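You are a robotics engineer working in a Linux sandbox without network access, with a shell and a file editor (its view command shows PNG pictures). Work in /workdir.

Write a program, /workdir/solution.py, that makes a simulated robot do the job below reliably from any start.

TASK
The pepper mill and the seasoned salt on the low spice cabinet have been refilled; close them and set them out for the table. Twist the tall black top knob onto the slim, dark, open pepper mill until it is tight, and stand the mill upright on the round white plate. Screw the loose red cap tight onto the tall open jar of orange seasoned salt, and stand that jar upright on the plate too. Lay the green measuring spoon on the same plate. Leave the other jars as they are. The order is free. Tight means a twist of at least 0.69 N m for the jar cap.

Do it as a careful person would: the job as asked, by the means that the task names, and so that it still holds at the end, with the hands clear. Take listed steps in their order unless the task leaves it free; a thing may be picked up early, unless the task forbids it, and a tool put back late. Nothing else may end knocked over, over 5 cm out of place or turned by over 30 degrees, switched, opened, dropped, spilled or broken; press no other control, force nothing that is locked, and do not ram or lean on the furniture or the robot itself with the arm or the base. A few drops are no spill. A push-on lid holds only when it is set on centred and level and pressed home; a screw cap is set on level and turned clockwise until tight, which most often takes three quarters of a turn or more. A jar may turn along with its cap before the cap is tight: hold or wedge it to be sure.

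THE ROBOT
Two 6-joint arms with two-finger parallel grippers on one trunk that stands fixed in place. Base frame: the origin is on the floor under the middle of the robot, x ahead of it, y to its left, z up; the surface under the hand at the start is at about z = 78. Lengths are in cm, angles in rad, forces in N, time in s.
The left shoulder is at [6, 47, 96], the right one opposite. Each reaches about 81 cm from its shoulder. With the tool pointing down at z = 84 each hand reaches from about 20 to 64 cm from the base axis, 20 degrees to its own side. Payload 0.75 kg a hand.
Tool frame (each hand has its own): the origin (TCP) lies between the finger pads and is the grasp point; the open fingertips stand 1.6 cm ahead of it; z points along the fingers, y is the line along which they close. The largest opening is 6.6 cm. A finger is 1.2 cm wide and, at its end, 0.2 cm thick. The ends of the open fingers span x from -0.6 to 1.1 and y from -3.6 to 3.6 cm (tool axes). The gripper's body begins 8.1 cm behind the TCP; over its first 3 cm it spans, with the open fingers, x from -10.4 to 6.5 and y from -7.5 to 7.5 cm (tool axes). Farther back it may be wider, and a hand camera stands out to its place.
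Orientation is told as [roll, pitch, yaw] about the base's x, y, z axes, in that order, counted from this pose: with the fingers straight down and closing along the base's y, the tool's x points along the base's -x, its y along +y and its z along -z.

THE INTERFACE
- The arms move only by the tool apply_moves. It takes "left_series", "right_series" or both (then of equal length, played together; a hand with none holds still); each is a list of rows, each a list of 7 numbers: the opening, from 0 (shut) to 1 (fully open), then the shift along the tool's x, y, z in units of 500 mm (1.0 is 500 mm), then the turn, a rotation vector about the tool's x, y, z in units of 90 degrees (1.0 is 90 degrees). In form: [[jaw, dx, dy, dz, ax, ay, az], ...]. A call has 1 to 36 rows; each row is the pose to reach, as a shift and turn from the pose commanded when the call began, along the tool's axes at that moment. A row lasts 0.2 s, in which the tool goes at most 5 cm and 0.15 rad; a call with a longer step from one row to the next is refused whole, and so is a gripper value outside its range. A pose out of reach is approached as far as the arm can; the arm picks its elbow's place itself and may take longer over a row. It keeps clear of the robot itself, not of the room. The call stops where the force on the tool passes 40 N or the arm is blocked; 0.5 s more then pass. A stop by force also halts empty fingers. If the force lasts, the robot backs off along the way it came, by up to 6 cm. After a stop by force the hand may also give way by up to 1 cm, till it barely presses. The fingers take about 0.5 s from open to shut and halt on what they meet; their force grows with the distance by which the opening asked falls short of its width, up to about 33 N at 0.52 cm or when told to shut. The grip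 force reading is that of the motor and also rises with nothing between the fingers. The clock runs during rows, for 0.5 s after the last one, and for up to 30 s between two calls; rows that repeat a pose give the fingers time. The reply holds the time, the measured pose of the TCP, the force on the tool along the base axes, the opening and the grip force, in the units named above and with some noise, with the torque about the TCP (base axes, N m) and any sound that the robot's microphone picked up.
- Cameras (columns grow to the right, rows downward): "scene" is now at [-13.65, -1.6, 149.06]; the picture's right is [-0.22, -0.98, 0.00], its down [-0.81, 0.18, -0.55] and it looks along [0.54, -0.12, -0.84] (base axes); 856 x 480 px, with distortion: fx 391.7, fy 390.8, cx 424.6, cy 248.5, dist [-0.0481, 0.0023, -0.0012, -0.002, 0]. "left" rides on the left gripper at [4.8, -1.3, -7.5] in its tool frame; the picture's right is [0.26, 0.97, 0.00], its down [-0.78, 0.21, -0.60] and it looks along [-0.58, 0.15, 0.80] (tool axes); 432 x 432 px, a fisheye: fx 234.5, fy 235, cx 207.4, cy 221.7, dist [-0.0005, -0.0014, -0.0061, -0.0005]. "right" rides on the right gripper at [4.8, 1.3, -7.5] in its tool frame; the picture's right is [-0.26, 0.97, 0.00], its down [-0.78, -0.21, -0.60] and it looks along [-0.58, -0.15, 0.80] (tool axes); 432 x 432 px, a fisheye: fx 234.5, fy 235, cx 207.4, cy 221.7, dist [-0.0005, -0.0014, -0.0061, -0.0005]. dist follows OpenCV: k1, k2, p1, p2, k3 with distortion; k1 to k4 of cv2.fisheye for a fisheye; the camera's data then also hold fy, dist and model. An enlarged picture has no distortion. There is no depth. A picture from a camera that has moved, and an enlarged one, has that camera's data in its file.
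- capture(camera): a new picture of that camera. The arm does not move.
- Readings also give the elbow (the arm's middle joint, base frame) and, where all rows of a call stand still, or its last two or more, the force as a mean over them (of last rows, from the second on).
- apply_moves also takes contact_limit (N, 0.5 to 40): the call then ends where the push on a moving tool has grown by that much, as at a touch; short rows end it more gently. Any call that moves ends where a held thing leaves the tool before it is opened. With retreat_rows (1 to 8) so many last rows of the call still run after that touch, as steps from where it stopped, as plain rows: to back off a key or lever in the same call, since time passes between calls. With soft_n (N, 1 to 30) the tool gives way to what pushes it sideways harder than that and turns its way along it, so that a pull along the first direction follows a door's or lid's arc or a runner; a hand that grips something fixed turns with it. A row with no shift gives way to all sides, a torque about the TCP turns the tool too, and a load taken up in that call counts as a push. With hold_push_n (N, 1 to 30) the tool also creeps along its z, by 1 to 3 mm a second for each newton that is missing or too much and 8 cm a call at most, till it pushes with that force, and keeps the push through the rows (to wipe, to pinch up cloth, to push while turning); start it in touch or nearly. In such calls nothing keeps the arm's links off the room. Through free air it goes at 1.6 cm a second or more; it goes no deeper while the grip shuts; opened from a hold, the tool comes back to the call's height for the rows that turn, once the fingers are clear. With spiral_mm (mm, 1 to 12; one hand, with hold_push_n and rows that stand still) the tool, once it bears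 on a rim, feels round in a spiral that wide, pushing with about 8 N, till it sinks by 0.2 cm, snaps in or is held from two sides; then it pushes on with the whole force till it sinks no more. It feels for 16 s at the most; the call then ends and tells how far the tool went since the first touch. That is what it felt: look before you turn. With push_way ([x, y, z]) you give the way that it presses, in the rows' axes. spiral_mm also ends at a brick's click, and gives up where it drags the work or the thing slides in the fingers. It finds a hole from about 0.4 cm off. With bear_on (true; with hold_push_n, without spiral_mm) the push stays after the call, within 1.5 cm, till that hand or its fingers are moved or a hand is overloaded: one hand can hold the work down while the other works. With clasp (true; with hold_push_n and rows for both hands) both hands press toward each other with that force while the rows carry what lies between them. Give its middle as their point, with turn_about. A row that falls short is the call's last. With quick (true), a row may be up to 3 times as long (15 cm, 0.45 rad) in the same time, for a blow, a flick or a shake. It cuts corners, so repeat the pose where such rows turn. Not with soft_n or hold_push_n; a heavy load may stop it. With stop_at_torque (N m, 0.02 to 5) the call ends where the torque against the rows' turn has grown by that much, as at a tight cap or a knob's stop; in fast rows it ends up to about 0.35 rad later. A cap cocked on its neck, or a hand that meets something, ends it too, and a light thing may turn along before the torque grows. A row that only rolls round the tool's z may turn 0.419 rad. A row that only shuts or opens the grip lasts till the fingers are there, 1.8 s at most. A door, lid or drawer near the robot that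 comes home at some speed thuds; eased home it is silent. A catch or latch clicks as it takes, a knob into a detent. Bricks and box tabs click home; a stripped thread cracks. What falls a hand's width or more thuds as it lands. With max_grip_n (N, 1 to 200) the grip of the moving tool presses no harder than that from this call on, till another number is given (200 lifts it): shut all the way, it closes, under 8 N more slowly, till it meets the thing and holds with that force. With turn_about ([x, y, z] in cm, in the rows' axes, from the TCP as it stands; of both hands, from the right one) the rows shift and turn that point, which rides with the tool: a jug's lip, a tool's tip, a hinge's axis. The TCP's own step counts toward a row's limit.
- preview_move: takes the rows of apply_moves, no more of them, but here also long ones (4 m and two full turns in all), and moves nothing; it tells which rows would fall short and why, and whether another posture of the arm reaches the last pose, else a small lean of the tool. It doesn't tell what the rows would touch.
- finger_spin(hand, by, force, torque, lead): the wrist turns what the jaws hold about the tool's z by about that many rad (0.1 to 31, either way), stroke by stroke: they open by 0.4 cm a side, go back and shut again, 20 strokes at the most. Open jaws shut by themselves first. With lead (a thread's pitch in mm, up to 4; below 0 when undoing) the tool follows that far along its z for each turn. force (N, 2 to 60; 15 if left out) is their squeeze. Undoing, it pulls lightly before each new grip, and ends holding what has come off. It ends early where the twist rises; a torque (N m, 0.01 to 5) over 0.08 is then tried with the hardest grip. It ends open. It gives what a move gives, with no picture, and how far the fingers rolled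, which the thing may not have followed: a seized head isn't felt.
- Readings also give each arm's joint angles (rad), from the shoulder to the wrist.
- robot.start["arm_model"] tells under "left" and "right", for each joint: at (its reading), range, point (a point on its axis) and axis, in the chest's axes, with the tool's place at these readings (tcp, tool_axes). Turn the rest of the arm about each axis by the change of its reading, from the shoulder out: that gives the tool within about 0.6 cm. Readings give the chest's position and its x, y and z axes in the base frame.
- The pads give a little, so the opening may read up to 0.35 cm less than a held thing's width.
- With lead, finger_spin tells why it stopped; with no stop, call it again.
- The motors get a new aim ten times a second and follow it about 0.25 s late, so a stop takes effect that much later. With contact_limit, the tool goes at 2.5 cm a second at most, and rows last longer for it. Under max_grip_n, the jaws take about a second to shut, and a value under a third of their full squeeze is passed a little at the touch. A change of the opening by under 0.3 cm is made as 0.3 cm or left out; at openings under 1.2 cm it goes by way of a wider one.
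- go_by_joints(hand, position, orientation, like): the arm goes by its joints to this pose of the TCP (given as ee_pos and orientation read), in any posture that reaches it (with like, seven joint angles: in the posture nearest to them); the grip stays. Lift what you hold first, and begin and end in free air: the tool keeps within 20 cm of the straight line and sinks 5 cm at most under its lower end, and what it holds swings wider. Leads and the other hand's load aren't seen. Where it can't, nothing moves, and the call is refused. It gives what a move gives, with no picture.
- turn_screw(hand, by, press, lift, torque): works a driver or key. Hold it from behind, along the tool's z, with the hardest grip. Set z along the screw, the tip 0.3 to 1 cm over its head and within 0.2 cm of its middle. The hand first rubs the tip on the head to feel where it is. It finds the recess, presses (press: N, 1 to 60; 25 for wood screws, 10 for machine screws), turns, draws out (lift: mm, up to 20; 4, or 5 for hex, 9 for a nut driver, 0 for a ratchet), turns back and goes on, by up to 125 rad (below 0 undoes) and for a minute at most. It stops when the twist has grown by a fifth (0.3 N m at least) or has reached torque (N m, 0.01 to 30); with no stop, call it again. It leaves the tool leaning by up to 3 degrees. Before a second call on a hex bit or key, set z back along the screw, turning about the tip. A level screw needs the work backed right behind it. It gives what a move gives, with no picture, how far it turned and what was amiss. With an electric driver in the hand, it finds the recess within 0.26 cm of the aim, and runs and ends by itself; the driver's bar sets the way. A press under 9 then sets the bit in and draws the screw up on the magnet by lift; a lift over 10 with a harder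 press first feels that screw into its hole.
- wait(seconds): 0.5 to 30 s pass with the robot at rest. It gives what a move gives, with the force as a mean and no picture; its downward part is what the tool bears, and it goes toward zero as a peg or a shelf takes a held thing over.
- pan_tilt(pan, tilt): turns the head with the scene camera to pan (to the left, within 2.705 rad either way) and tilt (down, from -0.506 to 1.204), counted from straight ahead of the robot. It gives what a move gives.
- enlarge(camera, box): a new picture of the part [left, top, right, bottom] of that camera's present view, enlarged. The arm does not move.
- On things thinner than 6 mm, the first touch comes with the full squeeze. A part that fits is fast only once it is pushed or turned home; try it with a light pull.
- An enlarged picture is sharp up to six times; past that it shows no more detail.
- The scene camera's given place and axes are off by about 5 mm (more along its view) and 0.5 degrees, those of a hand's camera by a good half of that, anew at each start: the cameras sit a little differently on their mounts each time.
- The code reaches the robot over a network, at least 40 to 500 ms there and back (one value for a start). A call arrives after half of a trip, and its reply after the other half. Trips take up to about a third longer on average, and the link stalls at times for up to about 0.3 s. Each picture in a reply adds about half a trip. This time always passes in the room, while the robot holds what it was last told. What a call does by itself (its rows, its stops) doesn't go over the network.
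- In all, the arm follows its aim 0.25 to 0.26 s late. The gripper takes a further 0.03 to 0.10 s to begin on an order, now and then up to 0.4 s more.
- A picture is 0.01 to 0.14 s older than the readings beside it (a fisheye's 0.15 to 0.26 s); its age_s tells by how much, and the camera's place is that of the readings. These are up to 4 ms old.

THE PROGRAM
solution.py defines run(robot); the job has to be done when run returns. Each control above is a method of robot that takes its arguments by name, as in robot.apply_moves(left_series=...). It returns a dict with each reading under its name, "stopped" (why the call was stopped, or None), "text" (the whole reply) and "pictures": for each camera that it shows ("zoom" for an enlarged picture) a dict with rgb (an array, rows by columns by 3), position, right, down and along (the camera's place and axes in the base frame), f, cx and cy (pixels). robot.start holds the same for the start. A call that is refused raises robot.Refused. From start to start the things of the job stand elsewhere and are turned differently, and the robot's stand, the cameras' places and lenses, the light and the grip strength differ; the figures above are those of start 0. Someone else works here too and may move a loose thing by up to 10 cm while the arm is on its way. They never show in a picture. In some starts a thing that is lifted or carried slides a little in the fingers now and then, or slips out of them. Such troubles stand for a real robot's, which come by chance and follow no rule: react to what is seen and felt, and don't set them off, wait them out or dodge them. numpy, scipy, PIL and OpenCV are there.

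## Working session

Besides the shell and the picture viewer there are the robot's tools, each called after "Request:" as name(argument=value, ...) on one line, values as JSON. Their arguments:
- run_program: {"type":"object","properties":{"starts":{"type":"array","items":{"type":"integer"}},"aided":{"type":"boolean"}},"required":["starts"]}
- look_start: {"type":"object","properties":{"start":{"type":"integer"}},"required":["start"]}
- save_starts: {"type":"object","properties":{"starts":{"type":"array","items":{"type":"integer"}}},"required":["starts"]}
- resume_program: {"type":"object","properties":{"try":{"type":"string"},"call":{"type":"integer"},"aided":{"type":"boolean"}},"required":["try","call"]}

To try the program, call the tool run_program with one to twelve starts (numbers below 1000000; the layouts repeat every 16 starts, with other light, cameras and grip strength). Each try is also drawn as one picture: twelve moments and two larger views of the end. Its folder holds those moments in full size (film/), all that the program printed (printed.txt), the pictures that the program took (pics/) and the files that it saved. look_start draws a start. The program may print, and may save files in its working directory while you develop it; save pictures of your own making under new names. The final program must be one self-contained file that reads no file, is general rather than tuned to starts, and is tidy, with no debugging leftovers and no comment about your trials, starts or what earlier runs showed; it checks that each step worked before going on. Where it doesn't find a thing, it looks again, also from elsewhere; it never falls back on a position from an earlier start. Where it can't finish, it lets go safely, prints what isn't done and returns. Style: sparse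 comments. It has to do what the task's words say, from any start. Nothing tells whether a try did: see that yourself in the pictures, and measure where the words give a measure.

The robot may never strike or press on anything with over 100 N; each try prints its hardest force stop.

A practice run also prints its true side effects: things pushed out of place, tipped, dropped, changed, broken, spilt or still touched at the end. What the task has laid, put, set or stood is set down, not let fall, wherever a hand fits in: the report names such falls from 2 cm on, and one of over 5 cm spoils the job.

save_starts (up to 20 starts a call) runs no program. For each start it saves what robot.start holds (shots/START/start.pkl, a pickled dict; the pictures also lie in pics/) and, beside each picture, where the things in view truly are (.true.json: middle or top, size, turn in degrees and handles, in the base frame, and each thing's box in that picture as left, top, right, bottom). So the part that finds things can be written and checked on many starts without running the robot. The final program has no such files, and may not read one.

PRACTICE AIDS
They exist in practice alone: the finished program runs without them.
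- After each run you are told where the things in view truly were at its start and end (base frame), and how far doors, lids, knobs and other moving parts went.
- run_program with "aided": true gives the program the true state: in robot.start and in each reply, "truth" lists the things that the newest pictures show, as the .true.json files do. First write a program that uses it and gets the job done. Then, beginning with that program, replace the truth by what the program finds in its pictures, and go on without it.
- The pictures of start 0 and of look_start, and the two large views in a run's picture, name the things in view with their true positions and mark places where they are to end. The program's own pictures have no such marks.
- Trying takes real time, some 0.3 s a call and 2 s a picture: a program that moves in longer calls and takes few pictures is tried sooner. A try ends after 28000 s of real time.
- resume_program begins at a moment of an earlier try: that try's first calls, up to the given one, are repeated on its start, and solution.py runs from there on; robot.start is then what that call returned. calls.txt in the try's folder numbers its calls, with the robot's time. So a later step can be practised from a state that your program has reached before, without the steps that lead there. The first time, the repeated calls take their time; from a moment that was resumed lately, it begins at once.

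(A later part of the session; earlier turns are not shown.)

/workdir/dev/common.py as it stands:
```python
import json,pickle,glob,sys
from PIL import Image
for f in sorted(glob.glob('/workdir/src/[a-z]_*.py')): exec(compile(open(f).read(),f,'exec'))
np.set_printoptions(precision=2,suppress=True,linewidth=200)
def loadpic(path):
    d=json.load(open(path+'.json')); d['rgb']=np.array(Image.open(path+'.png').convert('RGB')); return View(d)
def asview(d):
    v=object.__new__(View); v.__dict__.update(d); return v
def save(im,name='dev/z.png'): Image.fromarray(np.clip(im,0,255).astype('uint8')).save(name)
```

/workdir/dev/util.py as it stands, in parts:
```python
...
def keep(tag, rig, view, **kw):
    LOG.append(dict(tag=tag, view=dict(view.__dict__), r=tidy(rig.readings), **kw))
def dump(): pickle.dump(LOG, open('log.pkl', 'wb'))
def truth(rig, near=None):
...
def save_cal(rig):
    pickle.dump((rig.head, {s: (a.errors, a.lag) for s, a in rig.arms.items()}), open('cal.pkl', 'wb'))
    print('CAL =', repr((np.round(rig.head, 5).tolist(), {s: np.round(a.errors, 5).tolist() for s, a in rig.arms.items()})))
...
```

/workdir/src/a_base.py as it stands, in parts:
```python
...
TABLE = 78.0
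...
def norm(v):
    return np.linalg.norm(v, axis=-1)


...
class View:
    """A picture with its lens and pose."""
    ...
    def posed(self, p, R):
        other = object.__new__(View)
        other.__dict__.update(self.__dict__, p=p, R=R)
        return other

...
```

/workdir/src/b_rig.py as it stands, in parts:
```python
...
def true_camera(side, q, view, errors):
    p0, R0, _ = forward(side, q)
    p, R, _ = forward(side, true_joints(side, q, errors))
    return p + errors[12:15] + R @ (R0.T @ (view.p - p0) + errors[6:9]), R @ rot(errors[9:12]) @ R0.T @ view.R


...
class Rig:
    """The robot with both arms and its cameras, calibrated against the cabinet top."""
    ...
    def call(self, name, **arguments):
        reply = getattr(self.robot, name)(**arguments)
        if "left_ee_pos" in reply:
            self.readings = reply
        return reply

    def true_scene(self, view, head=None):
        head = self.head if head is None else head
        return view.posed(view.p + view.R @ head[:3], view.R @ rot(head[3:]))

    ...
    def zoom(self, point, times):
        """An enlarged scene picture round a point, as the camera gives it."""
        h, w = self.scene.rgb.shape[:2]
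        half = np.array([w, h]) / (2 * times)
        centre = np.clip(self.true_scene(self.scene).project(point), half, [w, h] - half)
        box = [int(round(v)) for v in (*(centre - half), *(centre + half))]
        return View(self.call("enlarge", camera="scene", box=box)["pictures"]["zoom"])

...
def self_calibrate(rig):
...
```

Request:
resume_program(try="006_start13", call=73, aided=true)

```text
start 13: the program ran to its end; ended at 440 s after 85 calls; force stops 0; side effects: seasoned salt is still touched; picture: runs/008_start13/film.png
truly, at the start (base frame, cm): peppercorns jar middle [34.1, -1.2, 84.2], turned 102.0 degrees; dinner plate middle [51.0, 0.0, 79.2], turned -90.0 degrees; seasoned salt jar middle [37.9, 20.1, 86.4], turned 167.0 degrees; teaspoon measure middle [34.6, -21.9, 78.4], turned 17.0 degrees; jar cap middle [45.0, -22.0, 93.5], turned -72.0 degrees; spray cap middle [27.0, -34.0, 97.0], turned -75.0 degrees; jar cap middle [27.0, 2.0, 79.8], turned -90.0 degrees; meat tenderizer jar middle [45.0, -22.0, 86.1], turned -72.0 degrees; jar cap middle [28.0, 17.0, 79.1], turned -90.0 degrees; jar cap middle [53.0, -25.4, 94.5], turned -72.0 degrees; cooking spray can middle [27.0, -34.0, 88.0], turned -75.0 degrees; jar cap middle [43.0, -36.8, 97.0], turned -72.0 degrees; onion salt jar middle [63.7, 10.1, 120.5], turned -52.0 degrees; jar cap middle [30.0, -38.9, 89.5], turned -72.0 degrees; ranch mix box middle [62.1, -18.3, 103.3], turned -90.0 degrees; garlic powder jar middle [63.7, -13.7, 105.6], turned -57.0 degrees
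truly, at the end (base frame, cm): peppercorns jar middle [34.1, -1.2, 84.2], turned 102.0 degrees; dinner plate middle [51.0, 0.0, 79.2], turned -90.0 degrees; seasoned salt jar middle [35.3, 20.7, 86.5], turned -14.0 degrees; teaspoon measure middle [34.6, -21.9, 78.4], turned 17.0 degrees; jar cap middle [35.1, 20.6, 94.3], turned -179.0 degrees; spray cap middle [27.0, -34.0, 97.0], turned -75.0 degrees; jar cap middle [27.0, 2.0, 79.8], turned -90.0 degrees; jar cap middle [30.0, -38.9, 89.5], turned -72.0 degrees; cooking spray can middle [27.0, -34.0, 88.0], turned -75.0 degrees; jar cap middle [43.0, -36.8, 97.0], turned -72.0 degrees; jar cap middle [33.0, -43.0, 85.7], turned -72.0 degrees; popcorn salt jar middle [30.0, -38.9, 84.1], turned -72.0 degrees; celery salt jar middle [63.7, 5.0, 106.0], turned -45.0 degrees; jar cap middle [45.0, -22.0, 93.5], turned -72.0 degrees; steak seasoning jar middle [43.0, -36.8, 87.9], turned -72.0 degrees; white pepper jar middle [33.0, -43.0, 82.1], turned -72.0 degrees
3, 19.2, 96.8] yaw 29.0 tilt 2 | salt [37.4, 19.4, 88.9] yaw -155.0 tilt 2
   stopped in row 10 (left hand): it sank and bears again, or is held from two sides; the commanded pose is now the measured one t: 288.2 / the left tool went since the first touch: [0.37, -0.19, -0.51] / stopped in row 10 (left hand): it sank and bears again, or is held from two sides; the commanded pose is now the measured one
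   p [37.63 19.33 93.85] yaw 1 F [10.0, -10.1, 8.3] Tz -0.05 o 4.84 cap [38.2, 18.7, 94.3] yaw 28.0 tilt 1 | salt [38.1, 18.8, 86.4] yaw -154.0 tilt 1
OFF (0.1, 0.1) cap [38.6, 19.1, 98.9] yaw 28.0 tilt 1 | salt [38.7, 19.0, 91.0] yaw -154.0 tilt 1
   None t: 330.6 / the left tool went since the first touch: [-0.32, -0.29, 0.0]
   p [37.95 18.79 93.85] yaw -3 F [14.3, -7.5, 18.0] Tz -0.14 o 4.84 cap [38.5, 18.2, 94.4] yaw 24.0 tilt 3 | salt [38.9, 17.9, 86.5] yaw -157.0 tilt 3
['stopped', 'text', 't', 'left_ee_pos', 'left_orientation', 'left_force', 'left_mean force', 'left_ft_torque', 'left_opening', 'left_grasp_force', 'left_joint angles', 'left_elbow', 'right_ee_pos', 'right_orientation', 'right_force', 'right_mean force', 'right_ft_torque', 'right_opening', 'right_grasp_force', 'right_joint angles', 'right_elbow', "left joints allow a turn about the tool's z of", 'the left tool went since the first touch', 'chest position', 'chest axes', 'head pan, tilt', 'truth', 'pictures']
   None t: 339.0 / fingers rolled: 3.002 / strokes: 2
   p [37.42 20.93 93.  ] yaw -174 F [0.5, -2.1, 6.0] Tz 0.01 o 6.56 cap [35.4, 18.9, 94.3] yaw -144.0 tilt 2 | salt [35.5, 18.7, 86.5] yaw 31.0 tilt 2
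   None t: 409.2 / fingers rolled: 0.977 / strokes: 4
   p [37.12 20.3  91.16] yaw 142 F [2.6, -1.5, 4.9] Tz 0.1 o 6.6 cap [35.5, 21.0, 94.3] yaw -177.0 tilt 0 | salt [35.5, 21.0, 86.4] yaw -12.0 tilt 0
   the arm has no room for the strokes t: 439.7 / fingers rolled: 0.052 / strokes: 3 / stopped: the arm has no room for the strokes
   p [36.47 19.82 91.43] yaw 139 F [1.1, 1.2, 0.2] Tz 0.05 o 4.38 cap [35.1, 20.6, 94.3] yaw -179.0 tilt 2 | salt [35.3, 20.7, 86.5] yaw -14.0 tilt 2
['stopped', 'text', 't', 'left_ee_pos', 'left_orientation', 'left_force', 'left_ft_torque', 'left_opening', 'left_grasp_force', 'left_joint angles', 'left_elbow', 'right_ee_pos', 'right_orientation', 'right_force', 'right_ft_torque', 'right_opening', 'right_grasp_force', 'right_joint angles', 'right_elbow', 'chest position', 'chest axes', 'head pan, tilt', 'fingers rolled', 'strokes', 'truth', 'pictures']
```

```bash
cd /workdir; cut -c1-330 runs/008_start13/printed.txt; tail -30 runs/008_start13/calls.txt | cut -c1-200
```

```text
OFF (0, 0) cap [37.9, 20.1, 96.0] yaw 34.0 tilt 0 | salt [37.9, 20.1, 86.4] yaw 167.0 tilt 0
   None t: 182.8 / the left tool went since the first touch: [-1.07, -0.06, -0.44]
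   p [36.58 20.55 94.77] yaw -1 F [14.8, -7.6, 18.8] Tz -0.12 o 4.93 cap [37.0, 19.9, 94.4] yaw 32.0 tilt 2 | salt [37.3, 19.9, 86.5] yaw 170.0 tilt 2
OFF (0, 0.2) cap [37.0, 20.2, 96.1] yaw 33.0 tilt 1 | salt [37.1, 20.3, 88.2] yaw 171.0 tilt 1
   None t: 220.4 / the left tool went since the first touch: [0.28, -0.48, -0.32]
   p [37.29 19.9  94.39] yaw -0 F [-8.0, 9.5, 10.0] Tz 0.01 o 4.87 cap [37.8, 19.2, 94.4] yaw 29.0 tilt 2 | salt [37.5, 19.3, 86.5] yaw -174.0 tilt 2
OFF (0.25, 0) cap [37.9, 19.2, 96.8] yaw 30.0 tilt 3 | salt [37.5, 19.2, 89.0] yaw -174.0 tilt 3
   None t: 258.1 / the left tool went since the first touch: [-0.78, -0.21, -0.06]
   p [36.61 19.43 94.31] yaw -2 F [12.9, -12.7, 14.2] Tz -0.01 o 4.86 cap [37.1, 18.8, 94.4] yaw 26.0 tilt 3 | salt [37.5, 18.7, 86.5] yaw -158.0 tilt 3
OFF (-0.2, -0.2) cap [37.3, 19.2, 96.8] yaw 29.0 tilt 2 | salt [37.4, 19.4, 88.9] yaw -155.0 tilt 2
   stopped in row 10 (left hand): it sank and bears again, or is held from two sides; the commanded pose is now the measured one t: 288.2 / the left tool went since the first touch: [0.37, -0.19, -0.51] / stopped in row 10 (left hand): it sank and bears again, or is held from two sides; the commanded pose is now the measured one
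   p [37.63 19.33 93.85] yaw 1 F [10.0, -10.1, 8.3] Tz -0.05 o 4.84 cap [38.2, 18.7, 94.3] yaw 28.0 tilt 1 | salt [38.1, 18.8, 86.4] yaw -154.0 tilt 1
OFF (0.1, 0.1) cap [38.6, 19.1, 98.9] yaw 28.0 tilt 1 | salt [38.7, 19.0, 91.0] yaw -154.0 tilt 1
   None t: 330.6 / the left tool went since the first touch: [-0.32, -0.29, 0.0]
   p [37.95 18.79 93.85] yaw -3 F [14.3, -7.5, 18.0] Tz -0.14 o 4.84 cap [38.5, 18.2, 94.4] yaw 24.0 tilt 3 | salt [38.9, 17.9, 86.5] yaw -157.0 tilt 3
['stopped', 'text', 't', 'left_ee_pos', 'left_orientation', 'left_force', 'left_mean force', 'left_ft_torque', 'left_opening', 'left_grasp_force', 'left_joint angles', 'left_elbow', 'right_ee_pos', 'right_orientation', 'right_force', 'right_mean force', 'right_ft_torque', 'right_opening', 'right_grasp_force', 'right_joint angles
   None t: 339.0 / fingers rolled: 3.002 / strokes: 2
   p [37.42 20.93 93.  ] yaw -174 F [0.5, -2.1, 6.0] Tz 0.01 o 6.56 cap [35.4, 18.9, 94.3] yaw -144.0 tilt 2 | salt [35.5, 18.7, 86.5] yaw 31.0 tilt 2
   None t: 409.2 / fingers rolled: 0.977 / strokes: 4
   p [37.12 20.3  91.16] yaw 142 F [2.6, -1.5, 4.9] Tz 0.1 o 6.6 cap [35.5, 21.0, 94.3] yaw -177.0 tilt 0 | salt [35.5, 21.0, 86.4] yaw -12.0 tilt 0
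   the arm has no room for the strokes t: 439.7 / fingers rolled: 0.052 / strokes: 3 / stopped: the arm has no room for the strokes
   p [36.47 19.82 91.43] yaw 139 F [1.1, 1.2, 0.2] Tz 0.05 o 4.38 cap [35.1, 20.6, 94.3] yaw -179.0 tilt 2 | salt [35.3, 20.7, 86.5] yaw -14.0 tilt 2
['stopped', 'text', 't', 'left_ee_pos', 'left_orientation', 'left_force', 'left_ft_torque', 'left_opening', 'left_grasp_force', 'left_joint angles', 'left_elbow', 'right_ee_pos', 'right_orientation', 'right_force', 'right_ft_torque', 'right_opening', 'right_grasp_force', 'right_joint angles', 'right_elbow', 'chest position', 'ch
129 277.4 s apply_moves
130 278.8 s apply_moves
131 280.1 s apply_moves
132 280.4 s capture
133 288.2 s apply_moves
134 288.4 s capture
135 290.7 s apply_moves
136 292.2 s apply_moves
137 293.6 s apply_moves
138 294.9 s apply_moves
139 296.5 s apply_moves
140 296.7 s capture
141 298.2 s apply_moves
142 299.5 s apply_moves
143 301.1 s apply_moves
144 302.4 s apply_moves
145 303.7 s apply_moves
146 305.1 s apply_moves
147 306.6 s apply_moves
148 307.9 s apply_moves
149 309.3 s apply_moves
150 309.5 s capture
151 330.6 s apply_moves
152 330.8 s capture
153 339.0 s finger_spin
154 339.3 s capture
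155 409.2 s finger_spin
156 409.4 s capture
157 439.7 s finger_spin
158 439.9 s capture
```

View /workdir/runs/008_start13/film.png

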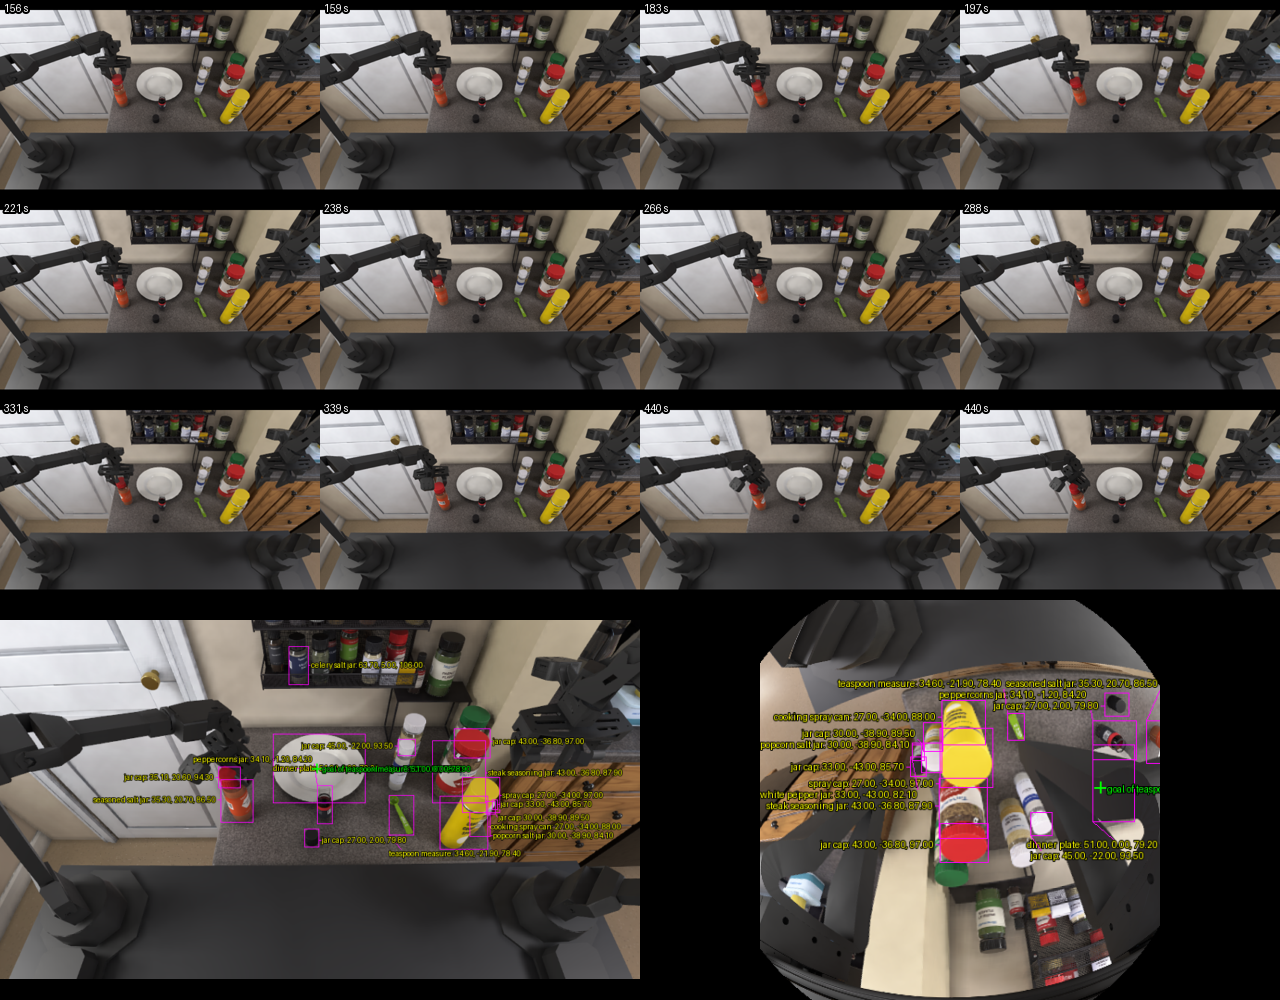

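```bash
cd /workdir; cat > dev/t8.py <<'EOF'
exec(open('dev/common.py').read())
for s in range(16):
    T={}
    for f in sorted(glob.glob(f'shots/{s}/pics/*.true.json')):
        d=json.load(open(f)); d=d if isinstance(d,list) else d.get('things',d)
        for t in d:
            n=t['name']
            if n=='jar cap': n={51:'cap',50:'cap',33:'knob'}.get(int(round(10*t['size'][0])),'other')
            n={'peppercorns jar':'mill','seasoned salt jar':'salt','dinner plate':'plate','teaspoon measure':'spoon','cooking spray can':'spray','meat tenderizer jar':'tend'}.get(n,n)
            if n in('cap','knob') and t['centre'][2]>81: continue
            T[n]=t
    def c(n): return np.array(T[n]['centre'][:2]) if n in T else np.array([np.nan]*2)
    dl=lambda n:norm(c(n)-[6,47]); dr=lambda n:norm(c(n)-[6,-47])
    print(s,' '.join(f"{n} {c(n)[0]:.0f},{c(n)[1]:.0f} ({dl(n):.0f}/{dr(n):.0f})" for n in('salt','cap','mill','knob','spoon','plate')),'yaw',T['spoon']['yaw'],'spray',c('spray'),'tend',c('tend'))
print(T['mill'],T['knob'],T['salt'],T['cap'],T['spoon'],T['plate'],sep='\n')
EOF
python3 dev/t8.py
```

```text
0 salt 32,9 (46/61) cap 28,17 (37/68) mill 32,0 (54/54) knob 27,2 (50/53) spoon 26,-23 (73/31) plate 51,0 (65/65) yaw -17.0 spray [ 27. -34.] tend [ 45. -22.]
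1 salt 29,5 (48/56) cap 28,12 (41/63) mill 33,-8 (61/48) knob 27,-3 (54/49) spoon 26,-23 (73/31) plate 51,-5 (69/62) yaw -66.0 spray [ 27. -39.] tend [ 45. -27.]
2 salt 29,14 (40/66) cap 28,22 (33/72) mill 28,1 (51/53) knob 27,7 (45/58) spoon 34,-17 (70/41) plate 51,5 (62/69) yaw 166.0 spray [ 27. -29.] tend [ 45. -17.]
3 salt 40,17 (45/72) cap 28,12 (41/63) mill 31,-11 (63/44) knob 27,-3 (54/49) spoon 30,-29 (80/30) plate 51,-5 (69/62) yaw 177.0 spray [nan nan] tend [ 45. -27.]
4 salt 40,14 (48/70) cap 28,12 (41/63) mill 26,-10 (61/42) knob 27,-3 (54/49) spoon 25,-25 (74/29) plate 51,-5 (69/62) yaw 100.0 spray [ 27. -39.] tend [ 45. -27.]
5 salt 44,21 (46/78) cap 33,17 (40/69) mill 34,-8 (61/48) knob 32,2 (52/55) spoon 40,-22 (77/42) plate 56,0 (69/69) yaw -71.0 spray [ 32. -34.] tend [ 50. -22.]
6 salt 28,9 (44/60) cap 28,17 (37/68) mill 29,-8 (59/46) knob 27,2 (50/53) spoon 38,-19 (74/42) plate 51,12 (57/74) yaw -99.0 spray [nan nan] tend [ 45. -22.]
7 salt 32,4 (51/57) cap 28,12 (41/63) mill 33,-12 (65/44) knob 27,-3 (54/49) spoon 28,-28 (78/29) plate 53,3 (64/68) yaw -151.0 spray [ 27. -39.] tend [ 45. -27.]
8 salt 34,10 (46/64) cap 28,17 (37/68) mill 34,-9 (62/47) knob 27,2 (50/53) spoon 28,-23 (73/33) plate 51,0 (65/65) yaw 15.0 spray [ 27. -34.] tend [ 45. -22.]
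9 salt 29,4 (49/56) cap 28,12 (41/63) mill 34,-12 (65/45) knob 27,-3 (54/49) spoon 26,-13 (63/40) plate 51,-5 (69/62) yaw -70.0 spray [ 27. -39.] tend [ 45. -27.]
10 salt 39,18 (44/73) cap 28,17 (37/68) mill 27,-6 (58/46) knob 27,2 (50/53) spoon 32,-19 (71/39) plate 51,0 (65/65) yaw -102.0 spray [ 27. -34.] tend [ 45. -22.]
11 salt 34,10 (46/64) cap 28,17 (37/68) mill 24,-4 (54/47) knob 27,2 (50/53) spoon 25,-15 (65/37) plate 51,0 (65/65) yaw -10.0 spray [ 27. -34.] tend [ 45. -22.]
12 salt 36,14 (45/68) cap 28,12 (41/63) mill 29,-11 (62/43) knob 27,-3 (54/49) spoon 25,-22 (72/32) plate 51,-5 (69/62) yaw 22.0 spray [ 27. -39.] tend [ 45. -27.]
13 salt 38,20 (42/74) cap 28,17 (37/68) mill 34,-1 (56/54) knob 27,2 (50/53) spoon 35,-22 (75/38) plate 51,0 (65/65) yaw 17.0 spray [ 27. -34.] tend [ 45. -22.]
14 salt 36,18 (42/72) cap 28,17 (37/68) mill 30,-4 (56/49) knob 27,2 (50/53) spoon 27,-18 (69/35) plate 51,0 (65/65) yaw -36.0 spray [ 27. -34.] tend [ 45. -22.]
15 salt 32,8 (47/61) cap 33,17 (40/69) mill 39,8 (51/64) knob 32,2 (52/55) spoon 32,-21 (73/37) plate 56,0 (69/69) yaw -99.0 spray [ 32. -34.] tend [ 50. -22.]
{'name': 'peppercorns jar', 'centre': [38.6, 7.6, 84.2], 'size': [3.7, 3.7, 12.4], 'yaw': -20.0, 'tilt': 0, 'foot_top_z': [78.0, 90.4], 'box': [425, 254, 438, 290]}
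{'name': 'jar cap', 'centre': [32.0, 2.0, 79.8], 'size': [3.3, 3.3, 3.6], 'yaw': -90.0, 'tilt': 0, 'foot_top_z': [78.0, 81.6], 'box': [442, 299, 457, 319]}
{'name': 'seasoned salt jar', 'centre': [31.8, 8.2, 86.4], 'size': [5.6, 5.5, 16.8], 'yaw': 98.0, 'tilt': 0, 'foot_top_z': [78.0, 94.8], 'box': [410, 259, 436, 319]}
{'name': 'jar cap', 'centre': [33.0, 17.0, 79.1], 'size': [5.1, 5.0, 2.3], 'yaw': -90.0, 'tilt': 0, 'foot_top_z': [78.0, 80.3], 'box': [378, 288, 399, 310]}
{'name': 'teaspoon measure', 'centre': [31.7, -20.8, 78.4], 'size': [12.2, 2.8, 1.5], 'yaw': -99.0, 'tilt': 6, 'foot_top_z': [76.9, 79.8], 'handles': [[32.1, -18.5, 78.6]], 'box': [517, 316, 571, 337]}
{'name': 'dinner plate', 'centre': [56.0, 0.0, 79.2], 'size': [27.0, 26.6, 2.5], 'yaw': -90.0, 'tilt': 0, 'foot_top_z': [78.0, 80.5], 'box': [418, 206, 513, 275]}
```

```bash
cd /workdir; ls runs/006_start13/pics | head -50; cat > dev/t9.py <<'EOF'
exec(open('dev/common.py').read())
L=pickle.load(open('runs/006_start13/log.pkl','rb'))
V=[asview(l['view']) for l in L]
print([l['tag'] for l in L])
save(np.vstack([np.hstack([V[0].rgb,V[1].rgb]),np.hstack([V[2].rgb,V[-1].rgb])]))
EOF
python3 dev/t9.py
```

```text
000_left.json
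000_left.png
000_right.json
000_right.png
000_scene.json
000_scene.png
008_scene.json
008_scene.png
009_zoom.json
009_zoom.png
010_zoom.json
010_zoom.png
011_zoom.json
011_zoom.png
015_left.json
015_left.png
019_left.json
019_left.png
024_left.json
024_left.png
028_left.json
028_left.png
032_left.json
032_left.png
036_left.json
036_left.png
041_right.json
041_right.png
045_right.json
045_right.png
050_right.json
050_right.png
054_right.json
054_right.png
058_right.json
058_right.png
062_right.json
062_right.png
065_scene.json
065_scene.png
071_left.json
071_left.png
077_scene.json
077_scene.png
080_scene.json
080_scene.png
088_scene.json
088_scene.png
090_left.json
090_left.png
['map', 'map', 'map', 'hand', 'hand', 'hand', 'hand', 'hand', 'hand', 'hand', 'hand', 'hand', 'hand', 'hand', 'hand', 'hover', 'over', 'over']
```

View /workdir/dev/z.png

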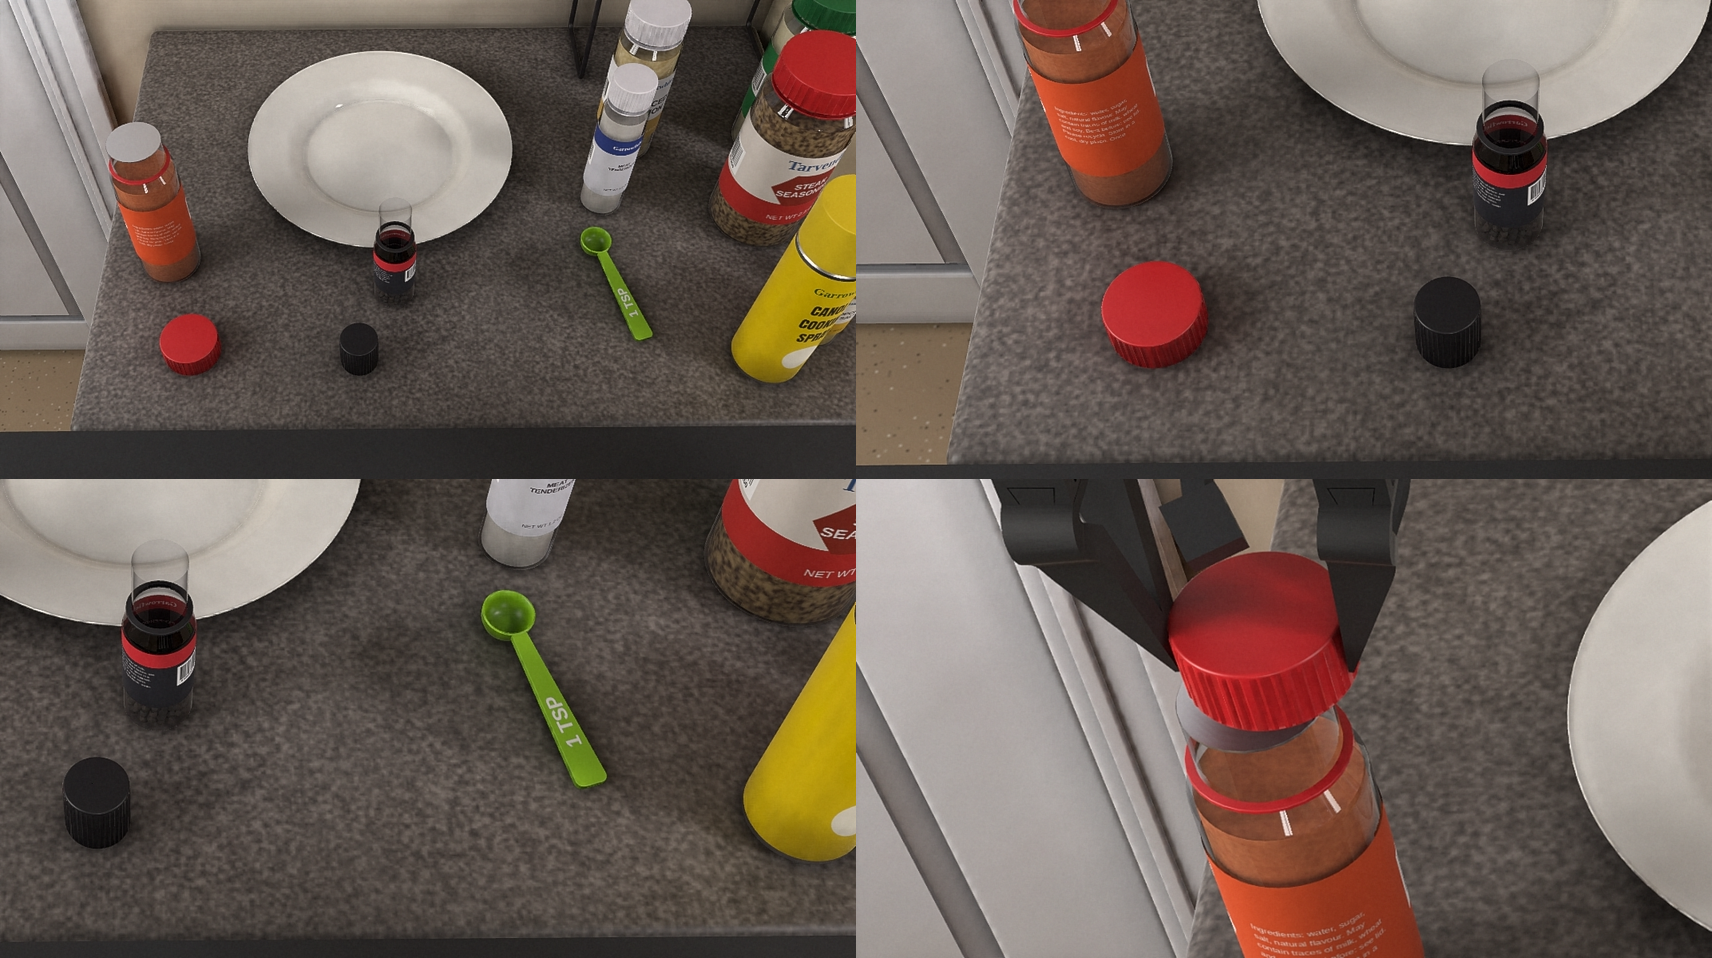

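```bash
cd /workdir; cat > dev/e6.py <<'EOF'
def run(robot):
    try: main(robot)
    finally: dump()
def main(robot):
    rig = Rig(robot); L, Rr = rig.arms['left'], rig.arms['right']
    fit, views = self_calibrate(rig); print(np.array(fit))
    for v in views: keep('map', rig, rig.true_scene(v))
    for s in rig.sightings: keep('hand', rig, s[2].posed(*true_camera(s[0], s[1], s[2], rig.arms[s[0]].errors)), side=s[0], q=s[1], raw=(s[2].p,s[2].R))
    r = rig.call('capture', camera='scene'); keep('scene', rig, rig.true_scene(View(r['pictures']['scene'])), head=rig.head, errors={s:a.errors for s,a in rig.arms.items()})
    T = truth(rig)
    keep('wide', rig, rig.true_scene(rig.zoom([38,-6,TABLE+3], 1.8)))
    for n in ('salt','mill','spoon'):
        keep(n, rig, rig.true_scene(rig.zoom(T[n]['centre'], 5 if n=='salt' else 6)))
    save_cal(rig)
EOF
cat src/a_base.py src/b_rig.py dev/util.py dev/e6.py > solution.py
```

```text
(no output)
```

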